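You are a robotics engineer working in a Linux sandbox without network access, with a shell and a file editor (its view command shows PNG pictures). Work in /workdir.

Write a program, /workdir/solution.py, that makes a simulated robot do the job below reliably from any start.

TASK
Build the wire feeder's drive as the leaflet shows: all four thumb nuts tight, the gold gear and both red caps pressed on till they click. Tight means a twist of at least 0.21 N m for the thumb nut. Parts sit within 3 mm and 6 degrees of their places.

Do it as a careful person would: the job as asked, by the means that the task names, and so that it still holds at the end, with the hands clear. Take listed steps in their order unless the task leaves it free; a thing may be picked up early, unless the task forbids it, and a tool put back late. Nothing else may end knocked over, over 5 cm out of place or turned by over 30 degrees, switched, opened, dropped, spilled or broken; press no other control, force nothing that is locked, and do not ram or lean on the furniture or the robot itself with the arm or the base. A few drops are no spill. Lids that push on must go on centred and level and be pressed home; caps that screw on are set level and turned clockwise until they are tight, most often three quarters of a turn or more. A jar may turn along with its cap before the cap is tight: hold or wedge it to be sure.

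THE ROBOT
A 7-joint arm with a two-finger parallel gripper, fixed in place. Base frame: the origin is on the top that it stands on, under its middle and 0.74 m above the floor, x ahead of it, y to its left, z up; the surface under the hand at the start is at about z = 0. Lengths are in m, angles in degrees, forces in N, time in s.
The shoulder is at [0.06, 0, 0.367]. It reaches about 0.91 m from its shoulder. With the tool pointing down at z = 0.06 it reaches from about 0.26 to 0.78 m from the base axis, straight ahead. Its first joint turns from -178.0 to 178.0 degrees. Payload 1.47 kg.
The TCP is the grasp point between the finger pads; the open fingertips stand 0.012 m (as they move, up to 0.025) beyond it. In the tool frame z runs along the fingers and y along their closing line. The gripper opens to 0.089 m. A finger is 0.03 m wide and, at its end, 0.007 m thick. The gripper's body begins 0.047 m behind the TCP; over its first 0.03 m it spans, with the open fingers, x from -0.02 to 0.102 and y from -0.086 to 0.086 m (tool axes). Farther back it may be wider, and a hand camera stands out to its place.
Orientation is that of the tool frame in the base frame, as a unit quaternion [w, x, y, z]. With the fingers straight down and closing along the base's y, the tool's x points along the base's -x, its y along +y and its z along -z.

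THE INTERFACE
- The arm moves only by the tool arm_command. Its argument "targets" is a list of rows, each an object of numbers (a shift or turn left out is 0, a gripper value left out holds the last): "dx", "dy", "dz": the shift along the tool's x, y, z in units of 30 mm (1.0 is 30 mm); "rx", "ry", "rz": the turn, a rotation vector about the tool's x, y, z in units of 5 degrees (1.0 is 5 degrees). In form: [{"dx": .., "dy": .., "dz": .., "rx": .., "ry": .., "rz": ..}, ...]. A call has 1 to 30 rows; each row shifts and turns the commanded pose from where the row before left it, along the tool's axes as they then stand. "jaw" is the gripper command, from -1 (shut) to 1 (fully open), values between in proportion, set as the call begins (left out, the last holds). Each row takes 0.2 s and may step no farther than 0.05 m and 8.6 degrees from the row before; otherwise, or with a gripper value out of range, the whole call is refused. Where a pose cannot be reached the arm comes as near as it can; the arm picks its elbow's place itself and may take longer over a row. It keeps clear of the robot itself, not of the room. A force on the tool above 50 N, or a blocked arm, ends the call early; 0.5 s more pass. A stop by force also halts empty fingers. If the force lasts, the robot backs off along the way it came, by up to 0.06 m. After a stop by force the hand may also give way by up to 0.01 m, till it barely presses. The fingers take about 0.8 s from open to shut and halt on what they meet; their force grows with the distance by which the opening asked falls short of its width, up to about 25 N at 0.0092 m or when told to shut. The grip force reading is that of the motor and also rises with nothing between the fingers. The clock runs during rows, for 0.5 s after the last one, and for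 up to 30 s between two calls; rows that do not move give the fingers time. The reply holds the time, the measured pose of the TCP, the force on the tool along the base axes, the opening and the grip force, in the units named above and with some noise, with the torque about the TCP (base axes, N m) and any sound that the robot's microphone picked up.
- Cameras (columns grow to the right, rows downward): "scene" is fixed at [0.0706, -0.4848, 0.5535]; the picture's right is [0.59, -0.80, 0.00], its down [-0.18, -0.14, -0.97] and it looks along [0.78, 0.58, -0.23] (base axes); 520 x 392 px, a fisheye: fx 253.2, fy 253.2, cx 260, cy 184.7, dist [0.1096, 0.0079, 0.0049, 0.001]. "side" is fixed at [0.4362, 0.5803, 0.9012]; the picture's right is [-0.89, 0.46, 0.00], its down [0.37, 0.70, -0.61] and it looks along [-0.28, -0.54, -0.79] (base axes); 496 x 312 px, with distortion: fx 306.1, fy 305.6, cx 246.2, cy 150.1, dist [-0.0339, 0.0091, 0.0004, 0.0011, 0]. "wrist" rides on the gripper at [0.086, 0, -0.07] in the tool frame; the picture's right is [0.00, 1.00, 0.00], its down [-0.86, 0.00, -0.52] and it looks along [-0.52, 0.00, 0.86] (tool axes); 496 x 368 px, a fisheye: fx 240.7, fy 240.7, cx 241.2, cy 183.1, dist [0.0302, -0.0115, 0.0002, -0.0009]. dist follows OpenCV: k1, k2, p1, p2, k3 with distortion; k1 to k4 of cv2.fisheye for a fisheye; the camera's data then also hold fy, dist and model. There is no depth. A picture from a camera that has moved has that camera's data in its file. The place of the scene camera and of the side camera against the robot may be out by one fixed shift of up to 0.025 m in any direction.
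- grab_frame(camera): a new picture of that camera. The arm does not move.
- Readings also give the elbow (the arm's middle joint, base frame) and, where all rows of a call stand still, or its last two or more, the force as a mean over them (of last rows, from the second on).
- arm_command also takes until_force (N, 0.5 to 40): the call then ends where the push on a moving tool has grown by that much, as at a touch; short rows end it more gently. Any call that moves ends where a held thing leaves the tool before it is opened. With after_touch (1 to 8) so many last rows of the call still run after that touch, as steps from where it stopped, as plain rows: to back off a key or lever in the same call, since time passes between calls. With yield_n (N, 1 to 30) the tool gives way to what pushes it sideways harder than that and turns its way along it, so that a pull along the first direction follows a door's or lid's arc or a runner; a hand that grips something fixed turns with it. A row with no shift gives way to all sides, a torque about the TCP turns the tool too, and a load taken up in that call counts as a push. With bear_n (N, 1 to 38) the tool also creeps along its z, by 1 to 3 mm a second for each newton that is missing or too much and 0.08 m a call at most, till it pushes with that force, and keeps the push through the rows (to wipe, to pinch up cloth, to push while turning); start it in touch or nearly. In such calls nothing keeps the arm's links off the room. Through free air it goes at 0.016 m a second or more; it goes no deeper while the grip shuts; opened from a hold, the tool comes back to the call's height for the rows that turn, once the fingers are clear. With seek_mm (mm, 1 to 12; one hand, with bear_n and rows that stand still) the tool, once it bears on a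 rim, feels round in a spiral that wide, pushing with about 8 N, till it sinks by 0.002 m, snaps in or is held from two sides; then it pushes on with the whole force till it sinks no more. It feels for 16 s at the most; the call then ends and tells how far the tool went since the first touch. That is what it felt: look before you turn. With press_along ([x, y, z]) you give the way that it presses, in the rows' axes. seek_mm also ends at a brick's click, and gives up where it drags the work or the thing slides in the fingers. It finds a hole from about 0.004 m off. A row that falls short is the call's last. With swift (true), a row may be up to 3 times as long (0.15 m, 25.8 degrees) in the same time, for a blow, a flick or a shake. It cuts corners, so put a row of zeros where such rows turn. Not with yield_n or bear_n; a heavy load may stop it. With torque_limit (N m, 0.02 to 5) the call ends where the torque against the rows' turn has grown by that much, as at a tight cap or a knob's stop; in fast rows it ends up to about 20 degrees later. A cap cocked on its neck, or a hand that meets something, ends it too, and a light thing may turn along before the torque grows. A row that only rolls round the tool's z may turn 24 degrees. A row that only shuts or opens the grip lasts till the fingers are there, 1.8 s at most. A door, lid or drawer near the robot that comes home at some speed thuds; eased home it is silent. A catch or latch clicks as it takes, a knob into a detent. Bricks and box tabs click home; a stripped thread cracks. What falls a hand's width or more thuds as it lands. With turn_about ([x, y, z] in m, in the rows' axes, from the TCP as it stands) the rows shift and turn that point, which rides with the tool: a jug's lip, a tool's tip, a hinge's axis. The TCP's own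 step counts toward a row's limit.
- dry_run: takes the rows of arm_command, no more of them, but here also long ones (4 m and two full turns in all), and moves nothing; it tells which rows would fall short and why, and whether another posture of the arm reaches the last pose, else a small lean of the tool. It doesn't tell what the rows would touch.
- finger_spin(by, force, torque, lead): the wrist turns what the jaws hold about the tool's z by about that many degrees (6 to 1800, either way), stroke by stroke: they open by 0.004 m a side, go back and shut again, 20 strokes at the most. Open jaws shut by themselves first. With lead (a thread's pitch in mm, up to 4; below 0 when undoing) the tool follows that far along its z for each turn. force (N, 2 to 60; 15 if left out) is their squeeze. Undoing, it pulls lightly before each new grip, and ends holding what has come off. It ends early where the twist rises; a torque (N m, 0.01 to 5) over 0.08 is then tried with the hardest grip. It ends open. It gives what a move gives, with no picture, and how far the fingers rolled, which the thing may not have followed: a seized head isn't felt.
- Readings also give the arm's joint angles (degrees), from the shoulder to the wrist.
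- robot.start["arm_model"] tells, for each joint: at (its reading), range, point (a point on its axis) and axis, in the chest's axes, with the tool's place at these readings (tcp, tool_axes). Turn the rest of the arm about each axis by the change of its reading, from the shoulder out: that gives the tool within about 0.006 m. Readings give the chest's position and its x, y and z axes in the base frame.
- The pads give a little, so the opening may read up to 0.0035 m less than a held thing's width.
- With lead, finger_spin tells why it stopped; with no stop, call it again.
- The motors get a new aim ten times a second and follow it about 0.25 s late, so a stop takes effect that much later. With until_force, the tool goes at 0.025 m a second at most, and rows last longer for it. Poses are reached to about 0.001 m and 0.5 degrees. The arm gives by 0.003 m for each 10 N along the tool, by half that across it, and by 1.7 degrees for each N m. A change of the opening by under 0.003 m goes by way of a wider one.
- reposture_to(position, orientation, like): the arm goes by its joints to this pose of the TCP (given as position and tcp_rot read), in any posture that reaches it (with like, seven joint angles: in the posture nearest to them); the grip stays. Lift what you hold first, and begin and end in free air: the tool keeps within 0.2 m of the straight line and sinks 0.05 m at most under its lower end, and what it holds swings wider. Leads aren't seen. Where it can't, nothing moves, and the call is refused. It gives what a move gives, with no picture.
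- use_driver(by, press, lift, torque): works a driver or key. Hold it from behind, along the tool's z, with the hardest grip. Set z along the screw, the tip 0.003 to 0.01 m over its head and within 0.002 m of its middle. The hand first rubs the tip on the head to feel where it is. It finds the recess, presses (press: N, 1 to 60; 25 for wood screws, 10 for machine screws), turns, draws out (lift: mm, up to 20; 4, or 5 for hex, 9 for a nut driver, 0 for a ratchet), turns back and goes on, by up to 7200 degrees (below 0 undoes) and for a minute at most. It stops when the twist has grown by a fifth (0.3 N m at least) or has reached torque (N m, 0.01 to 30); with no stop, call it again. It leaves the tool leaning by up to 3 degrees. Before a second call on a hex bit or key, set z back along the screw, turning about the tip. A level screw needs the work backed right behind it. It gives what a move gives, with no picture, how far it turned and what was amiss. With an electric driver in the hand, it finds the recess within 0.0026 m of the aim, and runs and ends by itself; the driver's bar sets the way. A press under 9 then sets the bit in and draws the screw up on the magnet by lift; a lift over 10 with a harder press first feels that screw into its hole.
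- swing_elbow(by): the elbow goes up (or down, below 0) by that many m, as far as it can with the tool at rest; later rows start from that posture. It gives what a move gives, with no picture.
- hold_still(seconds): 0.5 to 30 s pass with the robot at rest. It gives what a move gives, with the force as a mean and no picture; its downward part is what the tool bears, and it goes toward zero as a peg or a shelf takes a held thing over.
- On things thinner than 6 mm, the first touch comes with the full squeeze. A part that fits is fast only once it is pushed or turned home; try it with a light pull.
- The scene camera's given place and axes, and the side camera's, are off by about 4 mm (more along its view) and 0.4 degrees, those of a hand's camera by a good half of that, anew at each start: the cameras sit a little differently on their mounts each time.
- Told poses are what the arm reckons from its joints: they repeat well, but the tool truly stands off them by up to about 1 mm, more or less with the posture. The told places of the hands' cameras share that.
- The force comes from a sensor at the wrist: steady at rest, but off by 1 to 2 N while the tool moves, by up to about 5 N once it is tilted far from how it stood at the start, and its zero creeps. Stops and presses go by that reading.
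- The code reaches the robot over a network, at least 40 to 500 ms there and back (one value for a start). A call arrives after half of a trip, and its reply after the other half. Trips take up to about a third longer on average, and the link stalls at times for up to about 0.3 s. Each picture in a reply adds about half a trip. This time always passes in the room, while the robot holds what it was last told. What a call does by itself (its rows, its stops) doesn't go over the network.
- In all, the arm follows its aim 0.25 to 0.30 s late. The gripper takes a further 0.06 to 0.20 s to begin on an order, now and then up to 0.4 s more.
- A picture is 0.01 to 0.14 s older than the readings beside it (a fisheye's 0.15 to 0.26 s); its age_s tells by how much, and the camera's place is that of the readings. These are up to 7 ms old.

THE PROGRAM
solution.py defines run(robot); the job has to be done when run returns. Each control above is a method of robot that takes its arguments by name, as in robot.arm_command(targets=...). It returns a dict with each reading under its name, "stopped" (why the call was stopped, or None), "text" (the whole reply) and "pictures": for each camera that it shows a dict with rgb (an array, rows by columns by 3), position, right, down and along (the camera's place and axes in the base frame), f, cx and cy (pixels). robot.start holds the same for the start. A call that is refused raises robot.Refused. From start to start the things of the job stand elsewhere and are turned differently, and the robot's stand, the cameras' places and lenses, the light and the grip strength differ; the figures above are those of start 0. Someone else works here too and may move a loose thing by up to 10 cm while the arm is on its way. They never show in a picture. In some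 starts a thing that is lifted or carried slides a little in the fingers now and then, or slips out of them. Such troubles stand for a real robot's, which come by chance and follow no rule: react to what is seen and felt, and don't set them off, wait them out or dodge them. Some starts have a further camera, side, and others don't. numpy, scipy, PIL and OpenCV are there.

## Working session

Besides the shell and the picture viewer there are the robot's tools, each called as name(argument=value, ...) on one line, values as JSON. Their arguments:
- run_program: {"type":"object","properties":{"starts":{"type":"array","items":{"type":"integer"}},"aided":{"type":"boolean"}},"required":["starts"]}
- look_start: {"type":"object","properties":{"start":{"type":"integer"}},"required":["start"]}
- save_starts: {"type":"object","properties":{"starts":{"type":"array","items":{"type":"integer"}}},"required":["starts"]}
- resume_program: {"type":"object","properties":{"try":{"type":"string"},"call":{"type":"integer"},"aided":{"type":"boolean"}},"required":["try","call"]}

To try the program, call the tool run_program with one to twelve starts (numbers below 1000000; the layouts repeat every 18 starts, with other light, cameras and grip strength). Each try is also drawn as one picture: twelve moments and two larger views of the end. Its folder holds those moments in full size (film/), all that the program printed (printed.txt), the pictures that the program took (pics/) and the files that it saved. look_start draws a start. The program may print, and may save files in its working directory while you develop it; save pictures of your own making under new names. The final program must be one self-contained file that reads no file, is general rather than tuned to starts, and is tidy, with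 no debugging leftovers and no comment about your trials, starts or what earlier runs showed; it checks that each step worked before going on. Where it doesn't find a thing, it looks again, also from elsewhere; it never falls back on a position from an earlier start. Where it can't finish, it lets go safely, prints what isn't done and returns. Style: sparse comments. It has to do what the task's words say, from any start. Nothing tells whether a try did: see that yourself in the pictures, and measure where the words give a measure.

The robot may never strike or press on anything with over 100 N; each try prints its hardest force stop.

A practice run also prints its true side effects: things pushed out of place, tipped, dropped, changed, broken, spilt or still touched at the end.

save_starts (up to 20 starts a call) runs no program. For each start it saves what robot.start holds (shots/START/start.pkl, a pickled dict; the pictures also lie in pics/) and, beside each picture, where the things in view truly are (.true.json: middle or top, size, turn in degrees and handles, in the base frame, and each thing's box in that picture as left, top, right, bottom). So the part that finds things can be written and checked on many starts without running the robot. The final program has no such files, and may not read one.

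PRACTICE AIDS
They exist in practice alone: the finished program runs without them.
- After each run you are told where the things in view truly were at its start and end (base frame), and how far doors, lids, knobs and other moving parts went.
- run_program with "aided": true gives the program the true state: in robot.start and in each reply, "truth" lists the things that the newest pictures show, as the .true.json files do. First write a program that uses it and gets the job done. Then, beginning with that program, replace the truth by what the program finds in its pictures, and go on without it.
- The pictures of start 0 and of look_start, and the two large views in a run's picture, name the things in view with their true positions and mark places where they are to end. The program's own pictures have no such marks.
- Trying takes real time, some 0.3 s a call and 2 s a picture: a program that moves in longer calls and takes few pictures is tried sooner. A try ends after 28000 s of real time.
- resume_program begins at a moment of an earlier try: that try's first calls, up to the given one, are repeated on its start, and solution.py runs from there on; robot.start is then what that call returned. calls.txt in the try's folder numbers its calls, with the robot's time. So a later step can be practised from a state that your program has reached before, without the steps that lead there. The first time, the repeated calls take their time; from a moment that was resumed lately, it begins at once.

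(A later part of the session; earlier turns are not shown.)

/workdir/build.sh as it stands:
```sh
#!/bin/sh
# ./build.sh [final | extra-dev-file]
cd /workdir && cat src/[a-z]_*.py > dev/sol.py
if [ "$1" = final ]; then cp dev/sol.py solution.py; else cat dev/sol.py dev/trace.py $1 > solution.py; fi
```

```bash
cd /workdir && cat src/i_job.py
```

```text
# ---------------------------------------------------------------- the job

HOVER, SEATED, PINS = 14, 3.5, 11
THREAD, PITCH, TIGHT, TIGHTENING = 7.6, 1.25, 0.23, 0.29


class Job:
    def __init__(self, robot):
        self.arm, self.troubles = Arm(robot), (Trouble, robot.Refused)
        self.bench, self.loose, self.built, self.doubts = None, [], [], []
        self.fallen, self.leads, self.misses, self.fumbles, self.blind_spots = set(), [], [], [], []
        self.strays, self.knocked, self.used_spots, self.attempt, self.vain_searches = set(), [], [], 0, 0

    @property
    def twist(self):
        """The turn of the hand that is preferred; it differs from try to try."""
        return (0, 50, -50)[self.attempt % 3]

    # ---- looking

    def survey(self):
        arm, distance = self.arm, 400 + 40 * self.attempt
        arm.move(raised(arm.aim, 410), OPEN)
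        bearing = azimuth(arm.pose[:3, 3])
        arm.swing(track([bearing, -5, 0, 115, 0, 70, 0], [polar(bearing, distance, 410)])[-1])
        views = []
        for index, bearing in enumerate(np.linspace(88, -88, 9) * (1 if bearing > 0 else -1)):
            arm.go(polar(bearing, distance, 410, tilt=0 if index % 2 else -28))
            views.append(arm.look())
        bench = Bench(views)
        if bench.plate_support < 0.3:
            raise Trouble("the drive's plate wasn't found")
        arm.obstacles = STAND + bench.tall
        arm.ground = box(-999, 999, -999, 999, -99, 40) + box(-115, 115, -82, 126, -99, 45).at(bench.plate)
        self.calibrate(bench, views)
        self.bench = bench
        self.loose = find_parts([self.sight(view) for view in views], bench, SHOULDER, 900)
        return bool(self.loose)

    def circle(self, point, height):
        """Pictures from over a point, with the hand turned three ways."""
        views = []
        for twist in (0, 100, -100):
            pose = polar(azimuth(point), max(radius(point), NEAR), height, twist)
            if self.arm.route([pose], OPEN):
                self.arm.go(pose, OPEN)
                views.append(self.arm.look())
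        return views

    def calibrate(self, bench, views):
        """Fits the camera's mount and the plate together, from pictures with the hand turned."""
        def model(x, view):
            return inv(view.told @ shift(*x[:3]) @ turn(*x[3:6])) @ bench.plate @ shift(*x[6:8]) @ turn(z=x[8])

        close = self.circle(bench.plate[:3, 3], 135)
        x, support = fit(views + close, PLATE, model, (3, 3, 3, 0.3, 0.3, 0.3, 9, 9, 3), (12, 8, 5, 3, 2, 2), STAND)
        if support < 0.5:
            raise Trouble("the pictures of the plate don't agree")
        bench.plate = bench.plate @ shift(*x[6:8]) @ turn(z=x[8])
        self.arm.mount = shift(*x[:3]) @ turn(*x[3:6])
        for view in views:
            view.mount = self.arm.mount

    @property
    def standing(self):
        return self.bench.fixed + union(thing.shape for thing in self.built)

    def sight(self, view):
        return Sight(view, self.bench.tint, self.standing.grown(2))

    def look(self, centre, reach):
        """Takes a picture and renews what is known of the loose parts near the centre."""
        sight = self.sight(self.arm.look())
        unseen = [old for old in self.loose
                  if norm(old.middle[:2] - centre[:2]) > reach - 25 or sight.seen(old.rim) < 0.9]
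        found = [new for new in find_parts([sight], self.bench, centre, reach, self.fallen, self.loose)
                 if all(new.score > min(old.score, SURE) for old in unseen if norm(new.middle - old.middle) < 22)]
        self.loose = found + [old for old in unseen if all(norm(new.middle - old.middle) > 22 for new in found)]
        return found

    def look_from(self, poses, point):
        """Looks at a point from the first of the poses that the hand can get to."""
        for pose in poses:
            if room([pose], OPEN, self.arm.obstacles + self.arm.ground) > 12 and self.arm.reaches(pose):
                if self.arm.route([pose], OPEN):
                    self.arm.go(pose, OPEN)
                    return self.look(point, 190)
        return []

    def look_over(self, point, axis=np.zeros(3)):
        """Looks at a point from above, and as squarely to the axis as can be."""
        distance = radius(point)
        reach, tilt = np.clip(distance + 10, NEAR, 600), -30 * ramp(distance, 480, 700)
        poses = [polar(azimuth(point), reach, height, self.twist + twist, tilt=tilt)
                 for height in (190, 280, 370) for twist in (0, -70, 70)]
        poses.sort(key=lambda pose: pose[2, 3] + max(40, abs((apply(pose, CAMERA) - point) @ axis)))
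        return self.look_from(poses, point)

    def tell_top(self, guide):
        """Makes out which end of the toppled middle guide is its top."""
        point = guide.middle
        self.look_from([tool_pose(point + (0, 0, height), heading(guide.pose) + yaw, 15) @ shift(25)
                        for height in (75, 120) for yaw in (0, 180, 35, -35, 145, -145)], point)
        views = [self.arm.look() for _ in range(8)]
        for thing in self.loose:
            if thing.kind is MIDDLE and norm(thing.middle - point) < 20:
                thing.lead = 0.1
                if hole_height(views, thing.pose) < MIDDLE.middle[2]:
                    thing.pose = thing.upturned

    def follow_leads(self):
        while self.leads:
            self.look_over(self.leads.pop())

    def search(self, kind):
        """The loose parts of a kind, likeliest first; where none is known, it looks for one."""
        def doubt(thing):
            return (max(0, SURE - thing.score) + norm(thing.middle - self.bench.plate[:3, 3]) / 1e4
                    + 0.1 * sum(norm(thing.middle - miss) < 15 for miss in self.misses))

        def known(limit):
            return sorted((thing for thing in self.loose if thing.kind is kind and doubt(thing) < limit), key=doubt)

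        self.follow_leads()
        colours = GREYS if kind.colour in GREYS else (kind.colour,)
        points = [thing.middle for thing in sorted(self.loose, key=lambda thing: thing.score)
                  if thing.kind.colour in colours]
        rings = [polar(bearing * way, distance, 0)[:3, 3]
                 for distance, way in ((280, 1), (480, -1), (700, 1)) for bearing in range(-110, 111, 22)]
        if self.vain_searches < 3:
            points += [point for point in rings if self.bench.margin([point])[0] > 0]
        for point in points:
            if known(0.26):
                break
            self.fallen.add(kind)
            self.look_over(point)
        else:
            self.misses, self.vain_searches = [], self.vain_searches + 1
            self.strays.add(kind)
        if not known(9):
            raise Trouble(f"no {kind.name} was found")
        return known(9)

    # ---- picking up and setting down

    def effort(self, tool):
        return (abs(wrap(unpolar(tool)[3] - 40 * self.arm.side - self.twist)) / 100
                + 6 * sum(close_to(tool, fumble, 12, 12) for fumble in self.fumbles))

    def seats(self, goal):
        """For each way of holding the part, the grip that has the most room on the plate."""
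        kind, seats = goal.kind, []
        around = self.standing.near(goal.middle, 80)
        for held in holds(kind):
            options = []
            for pose in spun(goal):
                tool, gap = pose @ inv(held), kind.width + RELEASE
                if room([tool, shift(z=80) @ tool], gap, self.arm.obstacles) > 10:
                    cost = self.effort(tool) - 5 * min(room([tool], gap, around), 2)
                    options.append(Grip(tool, held, kind.width, cost, pose))
            seats += islice((grip for grip in sorted(options) if self.arm.reaches(grip.tool)
                             and self.arm.route([grip.before, grip.tool], kind.width)), 1)
        return seats

    def surroundings(self, thing):
        others = self.standing + union(other.shape for other in self.loose if other is not thing)
        return (others.near(thing.middle, 150) + self.arm.obstacles.grown(6)).near(thing.middle, 300)

    def best_grip(self, thing, seats):
        arm, others = self.arm, self.surroundings(thing)
        awkward = regrips(thing, 0.6, (9, 4, 0)) if self.attempt % 3 < 2 else ()
        for grips, play in ((fitting_grips(thing, seats), NARROW), (regrips(thing), NARROW), (awkward, 2)):
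            queue, routes = sorted(replace(grip, cost=grip.cost + self.effort(grip.tool)) for grip in grips), 0
            while queue and routes < 8:
                grip = heappop(queue)
                gap = grip.width + play
                if grip.opening:
                    if room(line(grip.before, grip.tool, 5), grip.opening, thing.shape) > 0.5:
                        routes += 1
                        if arm.route([grip.before, grip.tool], grip.opening):
                            return grip
                elif (free := room([grip.tool], gap, others)) > 1 and arm.reaches(grip.tool):
                    way = [grip.tool @ shift(z=-APPROACH / 2)] + [shift(z=z) @ grip.before for z in (0, 30, 60)]
                    if (free := min(free, room(way, gap, others), WIDE - play)) > 1:
                        heappush(queue, replace(grip, cost=grip.cost + 8 / free - 1, opening=gap + free))
        return None

    def drag(self, thing):
        """Slides a part toward the open, with the shut fingers on top of it."""
        arm, others, rim = self.arm, self.surroundings(thing), thing.rim

        def freedom(way):
            clear = [others.distance(rim + share * way).min() for share in np.linspace(0, 1, 7)]
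            return 5 * min(clear[1:] + [clear[0] + 1]) + min(clear[-1], self.bench.margin([thing.middle + way])[0] - 40)

        way = max((apply(turn(z=angle), (50, 0, 0)) for angle in range(0, 360, 15)), key=freedom)
        sky, below = thing.middle + (0, 0, 999), Grid(thing.middle - (0, 0, 30), 30, 6).points.reshape(-1, 3)
        depths = thing.shape.depths(sky, below).min(0)
        tops = (sky + (below - sky) * depths[:, None])[depths < 1] + (0, 0, 2)
        slants = [turn(x, y) @ shift(15 * np.sign(y), -7 * np.sign(x), -tip(0))
                  for x, y in ((0, 0), (0, 20), (0, -20), (40, 0), (-40, 0))]
        tools = [(norm(top[:2] - thing.middle[:2]) + lean(slant), tool_pose(top, yaw) @ slant)
                 for top, yaw, slant in product(tops, range(0, 360, 30), slants)]
        strokes = ([tool @ shift(z=-APPROACH), tool, shift(*way / 2) @ tool, shift(*way) @ tool]
                   for _, tool in sorted(tools, key=lambda option: option[0] + 5 * self.effort(option[1]))
                   if room([tool], 0, thing.shape) > 0.5)
        for poses in islice((poses for poses in strokes if room(poses, 0, others) > 3 and arm.reaches(poses[1])), 12):
            if arm.route(poses, 0):
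                arm.go(poses[0], 0, then=poses[1:])
                arm.feel(shift(z=-6) @ poses[1], 3)
                arm.follow([arm.aim] * 4 + line(arm.aim, shift(*way) @ arm.aim, 3), bear_n=4)
                self.leads, self.fallen = [thing.middle + way], self.fallen | {thing.kind}
                arm.move(shift(z=APPROACH) @ arm.aim)
                return

    def approach(self, kind, seats):
        """Brings the open hand before a part of the kind; returns the part, as seen from there, and its grip."""
        arm = self.arm
        thing = self.search(kind)[0]
        if thing.score < SURE or kind.shape is GUIDE and thing.lead < 0.08:
            self.look_over(thing.middle, thing.pose[:3, 0])
        if kind is MIDDLE and lean(thing.pose) > 10:
            self.tell_top(thing)
        things = self.search(kind)
        thing, grip = next(((thing, grip) for thing in things if (grip := self.best_grip(thing, seats))),
                           (things[0], None))
        self.leads = [thing.middle]
        for looks in range(3):
            if not grip:
                self.drag(self.search(kind)[0])
                self.misses += [other.middle for other in things]
                raise Trouble(f"the {kind.name} can't be gripped where it lies")
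            if close_to(arm.aim, grip.before, 15, 15) and track(arm.joints, [grip.before, grip.tool]):
                arm.move(grip.before, grip.opening)
            else:
                arm.go(grip.before, grip.opening, then=[grip.tool])
            eye = apply(arm.pose, CAMERA)
            hidden = (gripper(arm.gap).at(arm.pose) + self.standing).grown(3).hides(eye, thing.rim).mean()
            blind = eye[2] < 110 or hidden > 0.4 or sum(close_to(arm.aim, spot, 10, 180) for spot in self.blind_spots) > 1
            if blind or looks and norm(thing.middle - self.leads[0]) < 7:
                return thing, grip
            self.leads = [thing.middle]
            thing = next((other for other in self.look(thing.middle, 100)
                          if other.kind is kind and norm(other.middle - thing.middle) < 30), None)
            if not thing:
                self.blind_spots.append(grip.before)
                break
            grip = self.best_grip(thing, seats)
        self.misses += self.leads
        raise Trouble(f"the {kind.name} isn't where it was")

    def take(self, kind, grip):
        """Moves in and shuts the fingers; backs out if they don't find the part's width."""
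        arm = self.arm
        arm.feel(grip.tool)
        if close_to(arm.pose, grip.tool, 3, 3):
            arm.grip(0)
            if abs(arm.gap - grip.width) < (5 if grip.seat is None else 2.5):
                across, _, along = (inv(arm.pose) @ grip.tool)[:3, 3]
                arm.load, arm.width = Thing(kind, shift(across, 0, along) @ grip.held), grip.width
                return True
            arm.grip(max(arm.gap + NARROW, grip.opening))
        self.fumbles.append(grip.tool)
        arm.move(arm.pose @ shift(z=-APPROACH))
        return False

    def fetch(self, kind, seats):
        thing, grip = self.approach(kind, seats)
        if not self.take(kind, grip):
            thing.lead = -0.08
            self.misses.append(thing.middle)
            raise Trouble(f"the fingers didn't get the {kind.name}")
        self.loose.remove(thing)
        self.leads, self.vain_searches = [], 0
        return grip

    def reclaim(self, kind, seat):
        """Feels on the seat for a part that was lost over it."""
        if not any(lead[2] > PLATE_HEIGHT and norm(lead[:2] - seat.tool[:2, 3]) < 40 for lead in self.leads):
            return False
        spare = np.clip(room([seat.tool], seat.width + RELEASE, self.standing) - 2, 0, 6)
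        grip = replace(seat, opening=seat.width + RELEASE + 2 * spare)
        self.arm.go(grip.before, grip.opening, then=[grip.tool])
        return self.take(kind, grip)

    def lift_off(self):
        """Pulls the held part gently off its seat; tells whether it came."""
        return not self.arm.feel(shift(z=self.arm.load.kind.travel + HOVER) @ self.arm.aim, 15)

    def set_down(self):
        """Stands the held part on a free piece of the bench, or lays it there with its top toward the robot."""
        arm, load, spots = self.arm, self.arm.load, self.bench.spots
        others = self.standing.grown(8) + union(thing.shape for thing in self.loose)
        free = np.minimum.reduce([others.distance(spots + (0, 0, 10)), self.bench.margin(spots) - 50,
                                  self.standing.distance(0.8 * spots + 0.2 * SHOULDER) - 8])
        costs = (norm(spots - arm.pose[:3, 3]) + 20 * np.maximum(0, 75 - free)
                 + 20 * np.maximum(0, np.abs(norm(spots[:, :2] - SHOULDER[:2]) - 480) - 110)
                 + sum(150 * (norm(spots - used) < 60) for used in self.used_spots))
        _, tilt = landing(load.kind, load.pose)
        points = np.vstack([hand_points(round(arm.gap)), load.corners])
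        twists = sorted(range(-150, 181, 30),
                        key=lambda twist: abs(twist) + 400 * (tool_pose((0, 0, 0), twist, tilt) @ load.pose)[0, 2])
        for spot, twist in product(spots[np.argsort(costs)[:200:5]], twists):
            tool = tool_pose(spot, azimuth(spot) + twist, tilt) @ shift(*-load.middle)
            tool = shift(z=-apply(tool, points)[:, 2].min()) @ tool
            way = [shift(z=APPROACH) @ tool, tool, tool @ shift(z=-APPROACH)]
            if room(way, arm.width + RELEASE, others) > 8 and arm.reaches(tool) and arm.route(way, arm.gap):
                arm.go(way[0], then=way[1:])
                arm.feel(shift(z=-8) @ tool, 4)
                self.fallen.add(load.kind)
                self.leads.append(spot)
                self.used_spots = self.used_spots[-3:] + [spot]
                self.let_go()
                return
        raise Trouble("there is no room on the bench")

    def let_go(self):
        """Opens and draws back, slowly at first, as the hand strays in long rows."""
        arm = self.arm
        arm.load = None
        arm.grip(arm.width + RELEASE)
        arm.follow([arm.aim @ shift(z=-back) for back in (*range(4, 29, 4), APPROACH)])

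    # ---- clearing up after a fall

    def clear_away(self, stray):
        """Takes a part off the plate, or pushes it where it can't be gripped."""
        grip = self.best_grip(stray, [])
        if not grip:
            self.drag(stray)
            return
        self.arm.go(grip.before, grip.opening, then=[grip.tool])
        if not self.take(stray.kind, grip):
            return
        if self.lift_off():
            self.set_down()
        else:
            self.fumbles.append(grip.tool)
            self.let_go()

    def missing(self, kind):
        found = sum(thing.kind is kind and thing.score > SURE for thing in self.loose + self.built)
        return found < sum(other is kind for other, _ in STEPS)

    def inspect(self):
        """Looks on the plate for what fell near it and for guides that were knocked; tells whether all is well."""
        self.follow_leads()
        views = self.circle(self.bench.plate[:3, 3], 160)
        if not views:
            raise Trouble("the plate can't be seen")
        assembly = Assembly(views, self.bench)
        for kind in filter(self.missing, self.strays):
            if (stray := assembly.stray(kind, self.standing)).score > STRAY:
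                self.clear_away(stray)
                return False
        self.strays.clear()
        for guide in [thing for thing in self.built if thing.kind in GUIDES]:
            self.built.remove(guide)
            if assembly.shows(guide, self.standing):
                self.built.append(guide)
            else:
                self.knocked.append(guide)
                self.strays.add(guide.kind)
        return not self.strays

    def refit(self, guide):
        self.leads.append(guide.middle)
        self.fallen.add(guide.kind)
        if not self.persist(8, self.install, guide):
            self.built.append(guide)
            self.doubts.append(guide.kind)

    # ---- fitting

    def line_up(self, seat):
        """Holds the part over its seat, looks, and returns the tool's pose that would seat it."""
        arm, load, plate = self.arm, self.arm.load, self.bench.plate
        goal = seat @ inv(load.pose)
        arm.go(shift(z=load.kind.travel + HOVER) @ goal, then=[goal])
        view = arm.look()
        across, along = find_load(Sight(view, self.bench.tint, Shape()), load)
        load.pose = shift(across, 0, along) @ load.pose
        if abs(along) > 3 or abs(across) > 3:
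            raise Trouble(f"the {load.kind.name} slid in the fingers")
        screen = union(thing.shape for thing in self.built) + load.shape.at(view.tool)
        x, support = fit([view], PLATE, lambda x, _: inv(view.pose) @ shift(*x[:3]) @ plate @ turn(z=x[3]),
                         (2, 2, 2, 0.5), (5, 3, 2), screen.grown(1) + STAND)
        if support > 0.5:
            seat = shift(*x[:3]) @ plate @ turn(z=x[3]) @ inv(plate) @ seat
        return seat @ inv(load.pose)

    def lower(self, goal):
        """Lowers the part till it touches; tells how far over its seat that is."""
        arm = self.arm
        over = shift(z=arm.load.kind.travel + HOVER - 4) @ goal
        arm.follow([over] + line(over, shift(z=-5) @ goal, 10), until_force=5)
        return self.height(goal)

    def height(self, goal):
        return self.arm.pose[2, 3] - goal[2, 3]

    def insert(self, goal, rest=0.0):
        """Feels the part in till it rests that far over its seat."""
        arm, kind = self.arm, self.arm.load.kind
        self.lower(goal)
        for width in (3, 2, 4):
            if self.height(goal) < rest + SEATED:
                break
            if kind is ARM and self.height(goal) < PINS + 2:
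                arm.follow([arm.aim @ turn(z=4 * np.sin(i * np.pi / 8)) for i in range(17)], bear_n=6)
            else:
                arm.press(10, seek_mm=width if self.height(goal) > kind.travel - 5 else 2)
            if self.height(goal) > rest + SEATED:
                arm.follow([shift(z=2) @ arm.pose] + line(arm.pose, shift(z=-5 - self.height(goal)) @ arm.pose, 10),
                           until_force=5)
        return abs(self.height(goal) - rest) < SEATED

    def snap(self, goal):
        arm, kind = self.arm, self.arm.load.kind
        arm.clicked = False
        if self.lower(goal) > kind.travel - 5:
            arm.press(10, seek_mm=3)
        for force in (12, 18, 24):
            if not arm.clicked and self.height(goal) < kind.travel - 2:
                arm.press(force, 6)
        return arm.clicked

    def screw(self, goal):
        arm, width = self.arm, NUT.width
        back = arm.roll_room(-1)
        arm.roll(back, 0)
        goal = goal @ arm.load.pose @ turn(z=-back) @ inv(arm.load.pose)
        if not self.insert(goal, THREAD):
            return False
        height = THREAD - PITCH * arm.roll(arm.roll_room(1), 0, sink=1, torque_limit=0.12) / 360
        arm.load = None
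        for _ in range(30):
            arm.roll(arm.roll_room(-1), width + RELEASE, sink=self.height(goal) - max(height, 0) - 3.5)
            angle = arm.roll_room(1)
            height -= PITCH * arm.roll(angle, width - 6, sink=PITCH * angle / 360, torque_limit=0.1) / 360
            if arm.gap < width - 4:
                self.miss(NUT)
                raise Trouble("the thumb nut came off its stud")
            if arm.stopped and self.tighten():
                return height < 2.5
        return False

    def tighten(self):
        arm = self.arm
        arm.roll(max(arm.roll_room(-1), -90), NUT.width + RELEASE)
        slack = arm.twist
        arm.grip(0)
        arm.roll(min(arm.roll_room(1), 100), 0, step=4, torque_limit=TIGHTENING)
        return bool(arm.stopped) or abs(arm.twist - slack) > TIGHT

    def install(self, goal):
        arm, kind = self.arm, goal.kind
        seats = self.seats(goal)
        if not seats:
            raise Trouble(f"the {kind.name}'s place is out of reach")
        if reclaimed := self.reclaim(kind, seats[0]):
            self.strays.discard(kind)
        elif self.strays:
            self.persist(9, self.inspect)
            self.strays.clear()
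        grip = seats[0] if reclaimed else self.fetch(kind, seats)
        if grip.seat is None:
            arm.move(shift(z=10) @ grip.before)
            self.set_down()
            return False
        tool = grip.tool if reclaimed and not self.lift_off() else self.line_up(grip.seat)
        if not {NUT: self.screw, DRIVE_GEAR: self.snap, CAP: self.snap}.get(kind, self.insert)(tool):
            if arm.load and self.lift_off():
                self.fumbles.append(grip.seat @ inv(grip.held))
                raise Trouble(f"the {kind.name} didn't go home")
            self.doubts.append(kind)
        self.built.append(goal)
        self.let_go()
        return True

    def miss(self, kind):
        self.arm.load = None
        self.fallen.add(kind)
        self.leads.append(self.arm.pose[:3, 3])
        if norm((self.arm.pose - self.bench.plate)[:2, 3]) < 230:
            self.strays.add(kind)

    def recover(self):
        """Frees the hand after a step that went wrong."""
        arm = self.arm
        if arm.load and arm.holds:
            try:
                self.set_down()
            except self.troubles as trouble:
                print(f"Setting it down failed: {trouble}.")
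        if arm.load and not arm.holds:
            self.miss(arm.load.kind)

    def persist(self, tries, task, *arguments):
        for attempt in range(tries):
            self.attempt = attempt
            try:
                if not self.arm.load and task(*arguments):
                    return True
            except self.troubles as trouble:
                print(f"Trying again: {trouble}.")
            self.recover()
        return False

    def withdraw(self):
        self.arm.move(raised(self.arm.aim, 200))
        return True

    def build(self):
        if self.persist(3, self.survey):
            for kind, place in STEPS:
                done = self.persist(18, self.install, Thing(kind, self.bench.plate @ place))
                while self.knocked:
                    self.refit(self.knocked.pop())
                if not done:
                    break
        self.persist(2, self.withdraw)
        undone = self.doubts + [kind for kind, _ in STEPS[len(self.built):]]
        print(f"Not home: {', '.join(kind.name for kind in undone)}." if undone else "The drive is built.")


def run(robot):
    Job(robot).build()
```

```bash
cd /workdir && ./build.sh dev/stress.py && python3 -m py_compile solution.py && (python3 -m pyflakes dev/sol.py 2>&1 | head); cat dev/stress.py; awk 'length>120{print FILENAME": "FNR}' src/*.py
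```

```text
python3.13: No module named pyflakes
def DEV(job):
    import builtins
    rng = np.random.default_rng(int(time.time() * 1000) % 2 ** 31)
    arm, state, log = job.arm, dict(armed=False, step=-1), []
    travel, line_up, lower = arm.travel, job.line_up, job.lower
    def drop(poses):
        state['armed'] = False; say('DROP', arm.load.kind.name, 'view', len(_VIEWS)); log.append('|%d' % len(job.built))
        load, arm.load = arm.load, None
        arm.follow(poses, arm.width + 8); arm.follow([arm.aim] * 3, 0); arm.load = load; arm.follow([arm.aim])
    def travel2(poses, gap=None):
        if arm.load and state['armed']:
            if state['rows'] < len(poses):
                k = state['rows']
                if k: travel(poses[:k], gap)
                drop(poses[k:k + 3]); poses = poses[k + 3:] or poses[-1:]
            state['rows'] -= len(poses)
        travel(poses, gap)
    def line_up2(seat):
        if state['step'] != len(job.built):
            state['step'] = len(job.built)
            goal = seat @ inv(arm.load.pose); r = arm.route([shift(z=arm.load.kind.travel + HOVER) @ goal, goal], arm.gap)
            if r and rng.random() < 0.5:
                state.update(armed=True, rows=int(rng.random() * max(1, len(r[0]) + len(r[2]) - 3)))
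        try: return line_up(seat)
        finally: state['armed'] = False
    arm.travel, job.line_up = travel2, line_up2
    _wrap(Assembly, 'stray', lambda r, a, t: log.append('s%.2f' % r.score))
    _wrap(Assembly, 'shows', lambda r, a, t: r or log.append('KNOCKED ' + a[1].kind.name[:3]))
    def quiet(text, *a, **k):
        if k: builtins.print(text, *a, **k)
        elif text.startswith(('Trying', 'Setting')):
            if 'slipped' not in text: log.append(' '.join(text.split()[-3:]))
        else: builtins.print(text[:60], *a)
    globals()['print'] = quiet
    job.build()
    globals()['print'] = builtins.print
    from itertools import groupby
    print(' '.join(k + ('x%d' % n if n > 1 else '') for k, n in ((k, len(list(g))) for k, g in groupby(log)))[:500])
src/e_scene.py: 66
src/f_find.py: 96
src/i_job.py: 241
```

run_program(starts=[19,21], aided=true)

```text
start 19: the program ran to its end; ended at 1472 s after 689 calls; force stops 0; side effects: none; picture: runs/046_start19/film.png
truly, at the start (base frame, m): inlet guide middle [0.675, 0.201, 0.02], turned 166.0 degrees; middle guide middle [0.315, 0.106, 0.02], turned -71.0 degrees; outlet guide middle [0.259, -0.256, 0.02], turned -153.0 degrees; roll gear middle [0.451, -0.009, 0.014], turned -15.0 degrees; grooved roll middle [0.53, 0.055, 0.006], turned 174.0 degrees; pressure arm middle [0.419, 0.322, 0.019], turned 172.0 degrees; pressure roll middle [0.489, 0.186, 0.006], turned 121.0 degrees; roll gear middle [0.248, -0.418, 0.014], turned 46.0 degrees; grooved roll middle [0.07, -0.323, 0.006], turned 143.0 degrees; pressure arm middle [0.245, 0.112, 0.019], turned 22.0 degrees; pressure roll middle [0.146, -0.279, 0.006], turned -11.0 degrees; drive gear middle [0.416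, 0.061, 0.012], turned 121.0 degrees; roll cap middle [0.24, 0.212, 0.008], turned 47.0 degrees; thumb nut middle [0.591, 0.002, 0.009], turned -166.0 degrees; thumb nut middle [0.6, 0.163, 0.009], turned 17.0 degrees; roll cap middle [0.265, -0.317, 0.008], turned 47.0 degrees
truly, at the end (base frame, m): inlet guide middle [0.675, 0.201, 0.02], turned 166.0 degrees; middle guide middle [0.315, 0.106, 0.02], turned -71.0 degrees; outlet guide middle [0.087, -0.058, 0.007], turned -68.0 degrees; roll gear middle [0.451, -0.009, 0.014], turned -15.0 degrees; grooved roll middle [0.53, 0.055, 0.006], turned 174.0 degrees; pressure arm middle [0.419, 0.322, 0.019], turned 172.0 degrees; pressure roll middle [0.489, 0.186, 0.006], turned 121.0 degrees; roll gear middle [0.248, -0.418, 0.014], turned 46.0 degrees; grooved roll middle [0.07, -0.323, 0.006], turned 143.0 degrees; pressure arm middle [0.245, 0.112, 0.019], turned 22.0 degrees; pressure roll middle [0.146, -0.279, 0.006], turned -11.0 degrees; drive gear middle [0.416, 0.061, 0.012], turned 121.0 degrees; roll cap middle [0.24, 0.212, 0.008], turned 47.0 degrees; thumb nut middle [0.591, 0.002, 0.009], turned -166.0 degrees; thumb nut middle [0.6, 0.163, 0.009], turned 17.0 degrees; roll cap middle [0.265, -0.317, 0.008], turned 47.0 degrees
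Not home: outlet guide, middle guide, inlet guide, drive gea
|0 s0.34 guide was found. s0.38 guide was found. s0.34 guide was found. s0.38 guide was found. s0.33 guide was found. s0.35 guide was found. s0.33 guide was found. s0.36 guide was found. s0.36 guide was found. s0.35 guide was found. s0.34 guide was found. s0.40 guide was found. s0.35 guide was found. s0.36 guide was found. s0.34 guide was found. s0.32 guide was found. s0.35 guide was found.
sim 1472 s, real 967 s, 689 calls

start 21: the program ran to its end; ended at 1959 s after 904 calls; force stops 0; side effects: none; picture: runs/046_start21/film.png
truly, at the start (base frame, m): inlet guide middle [0.349, 0.18, 0.02], turned 171.0 degrees; middle guide middle [0.394, 0.078, 0.02], turned 140.0 degrees; outlet guide middle [0.45, -0.01, 0.02], turned -50.0 degrees; roll gear middle [0.315, 0.232, 0.014], turned 22.0 degrees; grooved roll middle [0.374, 0.348, 0.006], turned 123.0 degrees; pressure arm middle [0.469, 0.162, 0.019], turned 139.0 degrees; pressure roll middle [0.465, 0.411, 0.006], turned 170.0 degrees; roll gear middle [0.209, -0.296, 0.014], turned 151.0 degrees; grooved roll middle [0.076, -0.3, 0.006], turned 144.0 degrees; pressure roll middle [0.169, -0.196, 0.006], turned 48.0 degrees; drive gear middle [0.506, 0.067, 0.012], turned -4.0 degrees; roll cap middle [0.431, -0.046, 0.008], turned 140.0 degrees; thumb nut middle [0.487, 0.332, 0.009], turned 28.0 degrees; thumb nut middle [0.545, 0.233, 0.009], turned 99.0 degrees; roll cap middle [0.353, -0.085, 0.008], turned -73.0 degrees; thumb nut middle [0.255, -0.174, 0.009], turned -119.0 degrees
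truly, at the end (base frame, m): inlet guide middle [0.315, 0.091, 0.058], turned -135.0 degrees; middle guide middle [0.263, 0.04, 0.058], turned -135.0 degrees; outlet guide middle [0.213, -0.011, 0.058], turned -135.0 degrees; roll gear middle [0.274, 0.078, 0.06], turned 7.0 degrees; grooved roll middle [0.274, 0.079, 0.068], turned 90.0 degrees; pressure arm middle [0.328, 0.062, 0.065], turned -158.0 degrees; pressure roll middle [0.254, 0.002, 0.068], turned -120.0 degrees; roll gear middle [0.226, 0.03, 0.06], turned -132.0 degrees; grooved roll middle [0.226, 0.03, 0.068], turned -75.0 degrees; pressure arm middle [0.243, -0.024, 0.065], turned 67.0 degrees; pressure roll middle [0.302, 0.051, 0.068], turned -72.0 degrees; drive gear middle [0.234, 0.07, 0.058], turned 39.0 degrees; roll cap middle [0.302, 0.051, 0.082], turned -116.0 degrees; thumb nut middle [0.226, 0.03, 0.083], turned 122.0 degrees; thumb nut middle [0.233, -0.047, 0.07], turned 57.0 degrees; roll cap middle [0.254, 0.002, 0.082], turned -74.0 degrees
The drive is built.
|1 |3 |8 |9 s0.47 |11 s0.44 in the fingers. |12 s0.41 |14 |16 s0.35
max err 1.6
sim 1958 s, real 1213 s, 904 calls
```

```bash
cd /workdir && grep -n -B12 -A12 DROP runs/046_start19/out.txt | cut -c1-200 | head -50
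```

```text
66-         outlet guide [ 259.3 -257.3   19.8] yaw 29 lean 0 sc 0.70+0.10
67-  81.9 grip 0.1s outlet guide [ 259.3 -257.3   19.8] yaw 29 lean 0 sc 0.70+0.10 ([-53.0, 325.0, 47.0, 82.0, -0.0, -0.0], -8.4, '')
68-  83.3 #48 arm 1 rz1 {'jaw': -0.41} [ 254.2 -260.2   96.4] F [0.0, -0.3, 0.3] Tz 0.0 gap 26.0/0.1 [-33, 6, -19, 158, 8, 16, -88]   
69-  86.1 #49 arm 5 rz0 {'until_force': 5} [ 254.3 -260.1   47. ] F [0.0, -0.7, 0.3] Tz 0.0 gap 26.0/0.1 [-42, 19, -6, 156, 21, 6, -98]   
70-  87.5 #50 arm 1 rz0 {'jaw': -1.0} [ 254.6 -260.2   47. ] F [0.3, -0.6, 0.8] Tz 0.01 gap 14.0/28.0 [-42, 19, -6, 156, 21, 6, -98]   
71-  89.9 #51 arm 8 rz44  [ 200.3 -243.9  204.1] F [0.2, -0.1, -1.5] Tz 0.0 gap 14.0/28.2 [-43, -28, -19, 164, -13, 43, -36]   
72-  91.2 #52 rep 0 rz0  [ 200.7 -244.2  204.8] F [0.2, -0.3, -1.3] Tz 0.0 gap 14.0/28.0 [-60, -26, -1, 164, 0, 42, -45]   
73-  93.0 #53 rep 0 rz0  [ 241.8 -425.2  206.1] F [-1.6, 0.1, -1.2] Tz 0.09 gap 14.0/27.5 [-45, 1, -28, 150, -42, 1, -16]   
74-  93.0 REFUSED reposture_to it found no way there; nothing moved {'position': [0.28377891322514337, -0.4344132630666669, 0.20744298751982793], 'orientation': [0.24937873349411716, 0.949069787978156
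75-  94.6 #55 rep 0 rz0  [ 276.9 -453.9  207.4] F [-1.4, 0.6, -1.5] Tz 0.08 gap 14.0/27.9 [-24, 20, -56, 141, -67, -28, 0]   
76-  96.2 #56 rep 0 rz0  [ 269.5 -382.6  206.4] F [-0.6, 0.1, -1.4] Tz 0.0 gap 14.0/27.8 [-8, 40, -81, 133, -96, -55, 21]   
77-  97.5 #57 rep 0 rz0  [ 224.8 -285.7  254.9] F [0.1, 0.1, -1.2] Tz 0.0 gap 14.0/28.3 [6, 61, -102, 128, -120, -80, 39]   
78:  97.5 DROP outlet guide view 14
79-  98.8 #58 arm 3 rz-13 {'jaw': -0.5} [ 248.8 -200.   205.2] F [-0.1, -0.1, 0.2] Tz 0.01 gap 22.4/0.1 [27, 57, -101, 144, -119, -70, 33]  thud 
80- 100.5 #59 arm 3 rz0 {'jaw': -1.0} [ 248.5 -200.1  205.3] F [0.0, -0.2, 0.1] Tz 0.01 gap 0.0/20.4 [27, 57, -101, 144, -119, -70, 33]   
81- 101.3 #60 arm 1 rz0  [ 248.6 -200.1  205.3] F [0.0, -0.4, 0.4] Tz 0.01 gap 0.0/20.6 [27, 57, -101, 144, -119, -70, 33]   
82- 101.3 TROUBLE the outlet guide slipped out of the fingers
83- 101.3 ===== step 0 outlet guide 0.0s [([-34.0, 221.0, 85.0, 79.0], -9.9)]
84- 104.4 #61 arm 12 rz78 {'jaw': 1.0} [ 255.5 -207.6  190.2] F [0.0, 0.2, 0.2] Tz 0.0 gap 88.8/0.0 [23, 66, -99, 144, -111, -76, 106]   
85- 105.6 #63 pic 14
86- 105.6 found 0.5s 
87-         red cap [ 264.2 -317.6    7.7] yaw -0 lean 0 sc 0.84+0.09 
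88-         thumb nut [ 198.7 -382.     8.5] yaw -0 lean 0 sc 0.77+0.07 
89-         pressure roll [ 146.1 -280.4    6. ] yaw -0 lean 0 sc 0.79+0.06 
90-         pressure roll [112.9 -74.8   6. ] yaw -0 lean 0 sc 0.36+0.03
```

View /workdir/runs/046_start19/film.png

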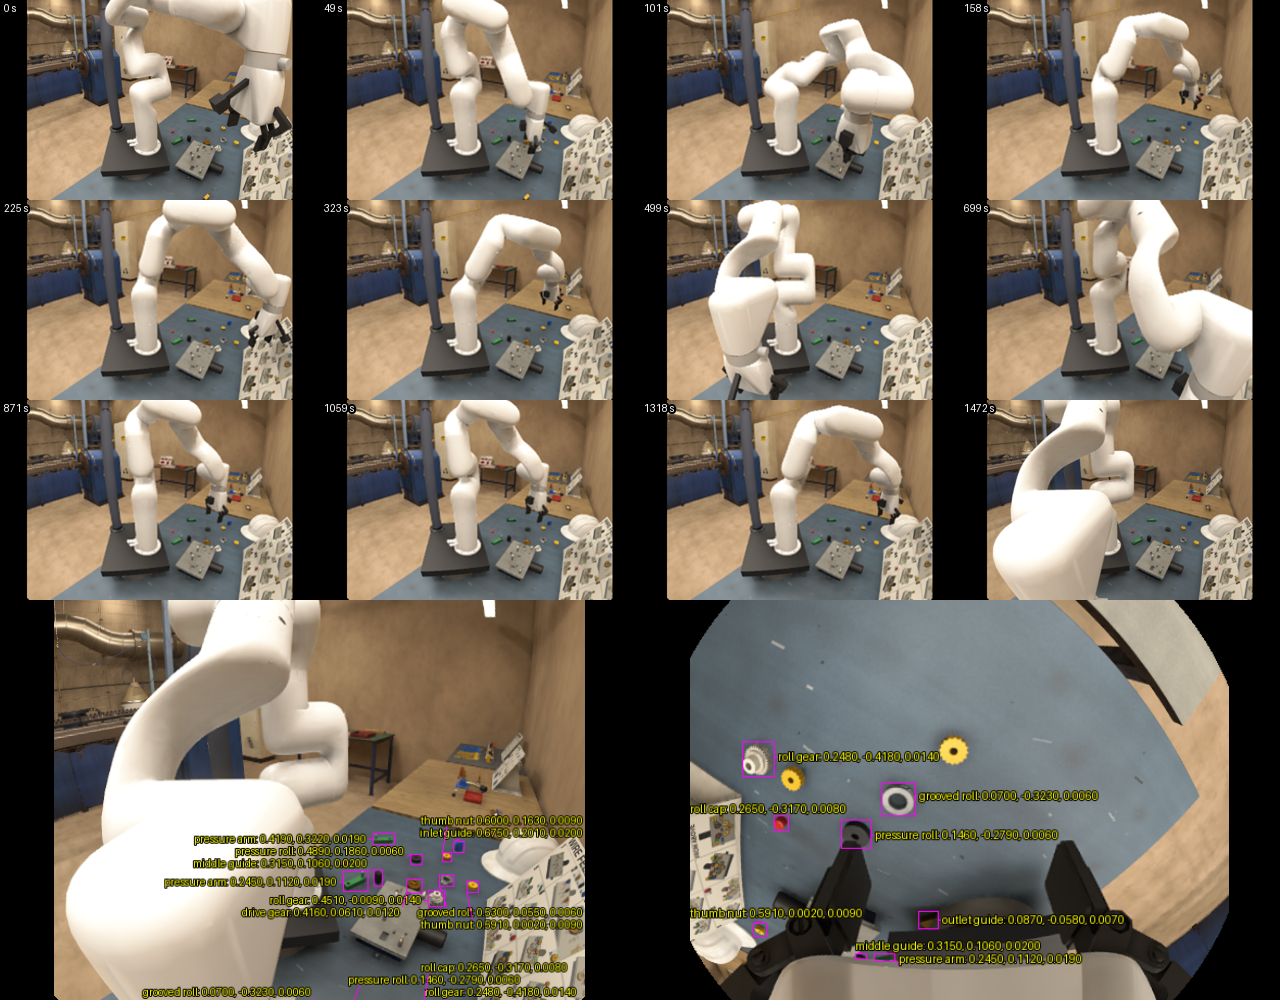

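```bash
cd /workdir && cp -r src dev/src_v8 && cat src/a_geometry.py src/b_parts.py
```

```text
"""Builds the wire feeder's drive. Lengths are in mm, angles in degrees, poses are 4x4 matrices."""
from dataclasses import dataclass, replace
from functools import cached_property, lru_cache
from heapq import heappop, heappush
from itertools import islice, product

import cv2
import numpy as np
from scipy.ndimage import maximum_filter1d
from scipy.spatial.transform import Rotation


# ---------------------------------------------------------------- geometry

def shift(x=0.0, y=0.0, z=0.0):
    pose = np.eye(4)
    pose[:3, 3] = x, y, z
    return pose


def turn(x=0.0, y=0.0, z=0.0):
    pose = np.eye(4)
    pose[:3, :3] = cv2.Rodrigues(np.radians([x, y, z]))[0]
    return pose


def rotvec(pose):
    return Rotation.from_matrix(pose[:3, :3]).as_rotvec(degrees=True)


def apply(pose, points):
    return np.asarray(points, float) @ pose[:3, :3].T + pose[:3, 3]


def norm(vectors):
    return np.sqrt(np.square(vectors).sum(-1))


def wrap(angle):
    return (angle + 180) % 360 - 180


def atan(y, x):
    return np.degrees(np.arctan2(y, x))


def ramp(value, low, high):
    return np.clip((value - low) / (high - low), 0, 1)


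def heading(pose):
    return atan(pose[1, 0], pose[0, 0])


def lean(pose):
    return np.degrees(np.arccos(np.clip(pose[2, 2], -1, 1)))


inv = np.linalg.inv
DOWN = turn(x=180)


def tool_pose(point, yaw, tilt=0.0):
    """The camera stands toward yaw from the TCP; a positive tilt lowers it."""
    return shift(*point) @ turn(z=yaw) @ turn(y=tilt) @ DOWN


def segment(a, b, step):
    length = norm(b - a)
    count = int(round(length / step))
    along = (np.arange(count)[:, None] + 0.5) / max(count, 1)
    return np.hstack([a + (b - a) * along, np.tile((b - a) / max(length, 1e-9), (count, 1))])


class Shape:
    """A union of boxes and rods, each a (pose, half sizes, is rod) triple."""

    def __init__(self, solids=()):
        self.solids = list(solids)
        self.rims = {}

    def __add__(self, other):
        return Shape(self.solids + other.solids)

    def at(self, pose):
        return Shape((pose @ own, half, is_rod) for own, half, is_rod in self.solids)

    def grown(self, margin):
        return Shape((own, half + margin, is_rod) for own, half, is_rod in self.solids)

    def near(self, point, radius):
        return Shape(s for s, d in zip(self.solids, self.distances([point])[:, 0]) if d < radius)

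    @cached_property
    def core(self):
        return self.grown(-0.2)

    @cached_property
    def arrays(self):
        return (np.array([s[0] for s in self.solids]).reshape(-1, 4, 4),
                np.array([s[1] for s in self.solids]).reshape(-1, 1, 3),
                np.array([s[2] for s in self.solids], bool).reshape(-1, 1))

    @cached_property
    def corners(self):
        angles = np.radians(np.arange(0, 360, 15))
        ring = np.array([(np.cos(a), np.sin(a), z) for a in angles for z in (-1, 1)])
        cube = np.array(list(product((-1, 1), repeat=3)))
        return [apply(own, (ring if is_rod else cube) * half) for own, half, is_rod in self.solids]

    def local(self, points):
        poses = self.arrays[0]
        return (np.asarray(points, float)[None] - poses[:, None, :3, 3]) @ poses[:, :3, :3]

    def distances(self, points):
        _, half, is_rod = self.arrays
        local = self.local(points)
        over = np.abs(local) - half
        x = np.where(is_rod, np.hypot(local[..., 0], local[..., 1]) - half[..., 0], over[..., 0])
        y, z = np.where(is_rod, -1e3, over[..., 1]), over[..., 2]
        outside = np.sqrt(np.maximum(x, 0) ** 2 + np.maximum(y, 0) ** 2 + np.maximum(z, 0) ** 2)
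        return outside + np.minimum(np.maximum(np.maximum(x, y), z), 0)

    def distance(self, points):
        return self.distances(points).min(0, initial=1e3)

    def depths(self, eye, points):
        """For each solid, the share of the way from the eye to each point at which it is met, or 9."""
        _, half, is_rod = self.arrays
        start = self.local([eye])
        way = self.local(points) - start + 1e-9
        a, b = (-half - start) / way, (half - start) / way
        enter, leave = np.minimum(a, b).max(2), np.maximum(a, b).min(2)
        square = (way[..., :2] ** 2).sum(2)
        middle = -(way[..., :2] * start[..., :2]).sum(2) / square
        chord = np.sqrt(np.maximum(middle ** 2 - ((start[..., :2] ** 2).sum(2) - half[..., 0] ** 2) / square, 0))
        enter = np.where(is_rod, np.maximum(enter, middle - chord), enter)
        leave = np.where(is_rod, np.minimum(leave, middle + chord), leave)
        return np.where((enter <= leave) & (leave > 0) & ((chord > 0) | ~is_rod), enter, 9)

    @cached_property
    def is_bore(self):
        return self.arrays[1][:, 0, 2] <= 0

    def hides(self, eye, points):
        return (self.depths(eye, points)[~self.is_bore] < 1).any(0)

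    def paint(self, eye, points):
        """Layers from which its looks can be mixed: the silhouette, the bore, the normals, the last solid."""
        depths = self.depths(eye, points)
        bores, solids = depths[self.is_bore], depths[~self.is_bore]
        depth = solids.min(0)
        spots = eye + (points - eye) * depth[:, None]
        normals = [(self.distance(spots + d) - self.distance(spots - d)) / 0.2 for d in 0.1 * np.eye(3)]
        whole = (depth < 9) & ((bores < 9).sum(0) < 2)
        body = whole & (bores > depth + 1e-4).all(0)
        return np.array([whole, whole & ~body, *body * np.vstack([normals, solids[-1] == depth])], np.float32)

    def edges(self, step, eye=None):
        """Rows of point and tangent along all rims and, seen from eye, along the rods' flanks."""
        if step not in self.rims:
            rows = [np.zeros((0, 6))]
            for (own, half, is_rod), corners in zip(self.solids, self.corners):
                if is_rod:
                    a = np.linspace(0, 2 * np.pi, max(12, int(2 * np.pi * half[0] / step)), endpoint=False)
                    for z in {-half[2], half[2]}:
                        ring = apply(own, np.c_[half[0] * np.cos(a), half[0] * np.sin(a), z + 0 * a])
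                        rows.append(np.hstack([ring, np.c_[-np.sin(a), np.cos(a)] @ own[:3, :2].T]))
                else:
                    rows += [segment(corners[i], corners[i + k], step)
                             for i in range(8) for k in (1, 2, 4) if not i & k]
            self.rims[step] = np.vstack(rows)
        rows = [self.rims[step]]
        for own, half, is_rod in self.solids:
            if is_rod and eye is not None and half[2] > step / 2:
                x, y, _ = (eye - own[:3, 3]) @ own[:3, :3]
                for a in np.arctan2(y, x) + np.arccos(half[0] / max(np.hypot(x, y), half[0])) * np.array([1, -1]):
                    rows.append(segment(*apply(own, half * [(np.cos(a), np.sin(a), z) for z in (-1, 1)]), step))
        return np.vstack(rows)


def box(x0, x1, y0, y1, z0, z1):
    low, high = np.array([x0, y0, z0], float), np.array([x1, y1, z1], float)
    return Shape([(shift(*(low + high) / 2), np.abs(high - low) / 2, False)])


def rod(radius, z0, z1, x=0.0, y=0.0):
    return Shape([(shift(x, y, (z0 + z1) / 2), np.array([radius, radius, (z1 - z0) / 2]), True)])


def bore(radius, z0, z1):
    return rod(radius, z0, z0) + rod(radius, z1, z1)


def union(shapes):
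    return sum(shapes, Shape())


# ---------------------------------------------------------------- the kit

@dataclass(eq=False)
class Kind:
    """A kind of part. Its origin is the foot of its bore or body, and it is gripped along its y."""
    name: str
    colour: str
    shape: Shape
    width: float
    tips: float             # height of the fingertips over the foot, when gripped
    travel: float           # how far it sinks from the first touch to its seat
    period: int = 0         # the turn after which it looks the same, 0 if round
    tipped: tuple = ()      # rotation vectors of the other ways in which it can lie
    offset: float = 0.0     # where along its x it is gripped

    @cached_property
    def corners(self):
        return np.vstack(self.shape.corners)

    @cached_property
    def middle(self):
        return (self.corners.min(0) + self.corners.max(0)) / 2

    def resting(self, rotation):
        """The pose with that rotation which touches z = 0 and has its middle over the origin."""
        x, y, _ = apply(rotation, self.middle)
        return shift(-x, -y, -apply(rotation, self.corners)[:, 2].min()) @ rotation


@dataclass(eq=False)
class Thing:
    kind: Kind
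    pose: np.ndarray
    score: float = 1.0
    lead: float = 0.0       # by how much the pictures so far favour it over other readings

    def __lt__(self, other):
        return self.score < other.score

    @property
    def shape(self):
        return self.kind.shape.at(self.pose)

    @property
    def middle(self):
        return apply(self.pose, self.kind.middle)

    @property
    def corners(self):
        return apply(self.pose, self.kind.corners)

    @property
    def rim(self):
        return apply(self.pose, self.kind.shape.edges(8)[:, :3])

    @property
    def upturned(self):
        return self.pose @ shift(*2 * self.kind.middle) @ DOWN

    def matches(self, other):
        return (self.kind is other.kind and self.pose[:3, 2] @ other.pose[:3, 2] > 0.95
                and self.shape.distance(other.corners).max() < 7)


GUIDE = box(-12, 12, -7, 7, 0, 39.5) + (rod(4.4, 12, 18) + rod(3, 18, 24)).at(shift(z=32) @ turn(y=90))
ON_SIDE, OTHER_SIDE, ON_BACK, ON_NOSE, ON_HEAD = (90, 0, 0), (-90, 0, 0), (0, -90, 0), (0, 68, 0), (180, 0, 0)
OUTLET = Kind("outlet guide", "yellow", GUIDE, 14, 22, 8, 360, (ON_SIDE, OTHER_SIDE, ON_BACK, ON_NOSE, ON_HEAD))
INLET = Kind("inlet guide", "blue", GUIDE, 14, 22, 8, 360, (ON_SIDE, OTHER_SIDE, ON_BACK, ON_NOSE, ON_HEAD))
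MIDDLE = Kind("middle guide", "black", box(-10, 10, -7, 7, 0, 39.5), 14, 22, 8, 180, (ON_SIDE, ON_BACK))
DRIVE_GEAR = Kind("drive gear", "yellow", rod(19.7, 0, 12) + rod(9.9, 12, 24) + bore(5.4, 0, 24),
                  20, 14, 20, 0, ((120, 0, 0), ON_SIDE, ON_HEAD))
ROLL_GEAR = Kind("roll gear", "white", rod(19.7, 0, 12) + rod(16, 12, 16) + rod(11, 16, 28) + bore(5.3, 0, 28),
                 22, 18, 42, 0, ((119, 0, 0), ON_SIDE, ON_HEAD))
ARM = Kind("pressure arm", "green", box(-11, 63, -10, 10, 0, 16) + rod(5, 16, 38, 54) + bore(5.4, 0, 16),
           20, 4, 30, 360, (ON_SIDE, OTHER_SIDE, ON_BACK, (0, 90, 0), (0, -160, 0)), offset=4)
GROOVED_ROLL = Kind("grooved roll", "steel", rod(19.5, 0, 12) + bore(11.3, 0, 12), 39, 2.5, 26, 0, (ON_SIDE,))
COLLAR = rod(8.5, 0, 4.5)
NUT = Kind("thumb nut", "yellow", rod(14.2, 4.5, 17) + COLLAR + bore(4.3, 0, 17),
           29, 3.5, 14, 0, ((38, 0, 0), ON_SIDE, ON_HEAD))
PRESSURE_ROLL = Kind("pressure roll", "black", rod(19.5, 0, 12) + bore(5.4, 0, 12),
                     39, 2.5, 22, 0, (ON_SIDE,), offset=6)
CAP = Kind("red cap", "red", rod(8.8, 0, 13.2) + rod(7.2, 13.2, 15.4) + rod(5, 0, 0),
           18, 3.5, 10, 0, (ON_SIDE, ON_HEAD))
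GUIDES = (OUTLET, INLET, MIDDLE)
KINDS = (*GUIDES, DRIVE_GEAR, ROLL_GEAR, ARM, GROOVED_ROLL, NUT, PRESSURE_ROLL, CAP)

# The plate's origin is the top of its middle pocket; x runs with the wire, y toward the motor.
PLATE_HEIGHT = 46
POCKETS = union(box(x - half, x + half, -7.5, 7.5, 0, 0) for x, half in ((-78, 12.5), (0, 10.5), (78, 12.5)))
STUDS = rod(5, 0, 20, 0, -41.3) + union(
    rod(5, 0, 28, 34 * s, -20) + rod(4, 28, 42, 34 * s, -20) + rod(5, 0, 16, 84 * s, 40) + rod(4, 16, 30, 84 * s, 40)
    + rod(3, 0, 11, 48.3 * s, 40.5) + rod(3, 0, 11, 58.3 * s, 15.25) for s in (-1, 1))
PLATE = box(-104.8, 104.8, -71.7, 61.7, 0, 0) + POCKETS + STUDS
HOUSING = (box(-105, 105, -72, 62, -12, 0) + box(-92, 92, -60, 50, -PLATE_HEIGHT, -12)
           + box(-114, 114, -12, 12, -PLATE_HEIGHT, 8 - PLATE_HEIGHT)
           + rod(21, 50, 126).at(shift(z=-24) @ turn(x=-90)))
LEAFLET = box(-212, 212, 0, 2, 0, 308).at(turn(x=-28))
LEAFLET_PROP = box(-212, 212, 60, 280, 0, 110)

STEPS = (
    [(OUTLET, shift(78, 0, -8) @ turn(z=180)), (MIDDLE, shift(0, 0, -8)), (INLET, shift(-78, 0, -8)),
     (DRIVE_GEAR, shift(0, -41.3, 0))]
    + [(ROLL_GEAR, shift(34 * s, -20, 0)) for s in (-1, 1)]
    + [(ARM, shift(84 * s, 40, 0) @ turn(z=atan(-20, -50 * s))) for s in (-1, 1)]
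    + [(GROOVED_ROLL, shift(34 * s, -20, 16)) for s in (-1, 1)]
    + [(NUT, shift(34 * s, -20, 28)) for s in (-1, 1)]
    + [(NUT, shift(84 * s, 40, 16)) for s in (-1, 1)]
    + [(PRESSURE_ROLL, shift(34 * s, 20, 16)) for s in (-1, 1)]
    + [(CAP, shift(34 * s, 20, 28)) for s in (-1, 1)])
```

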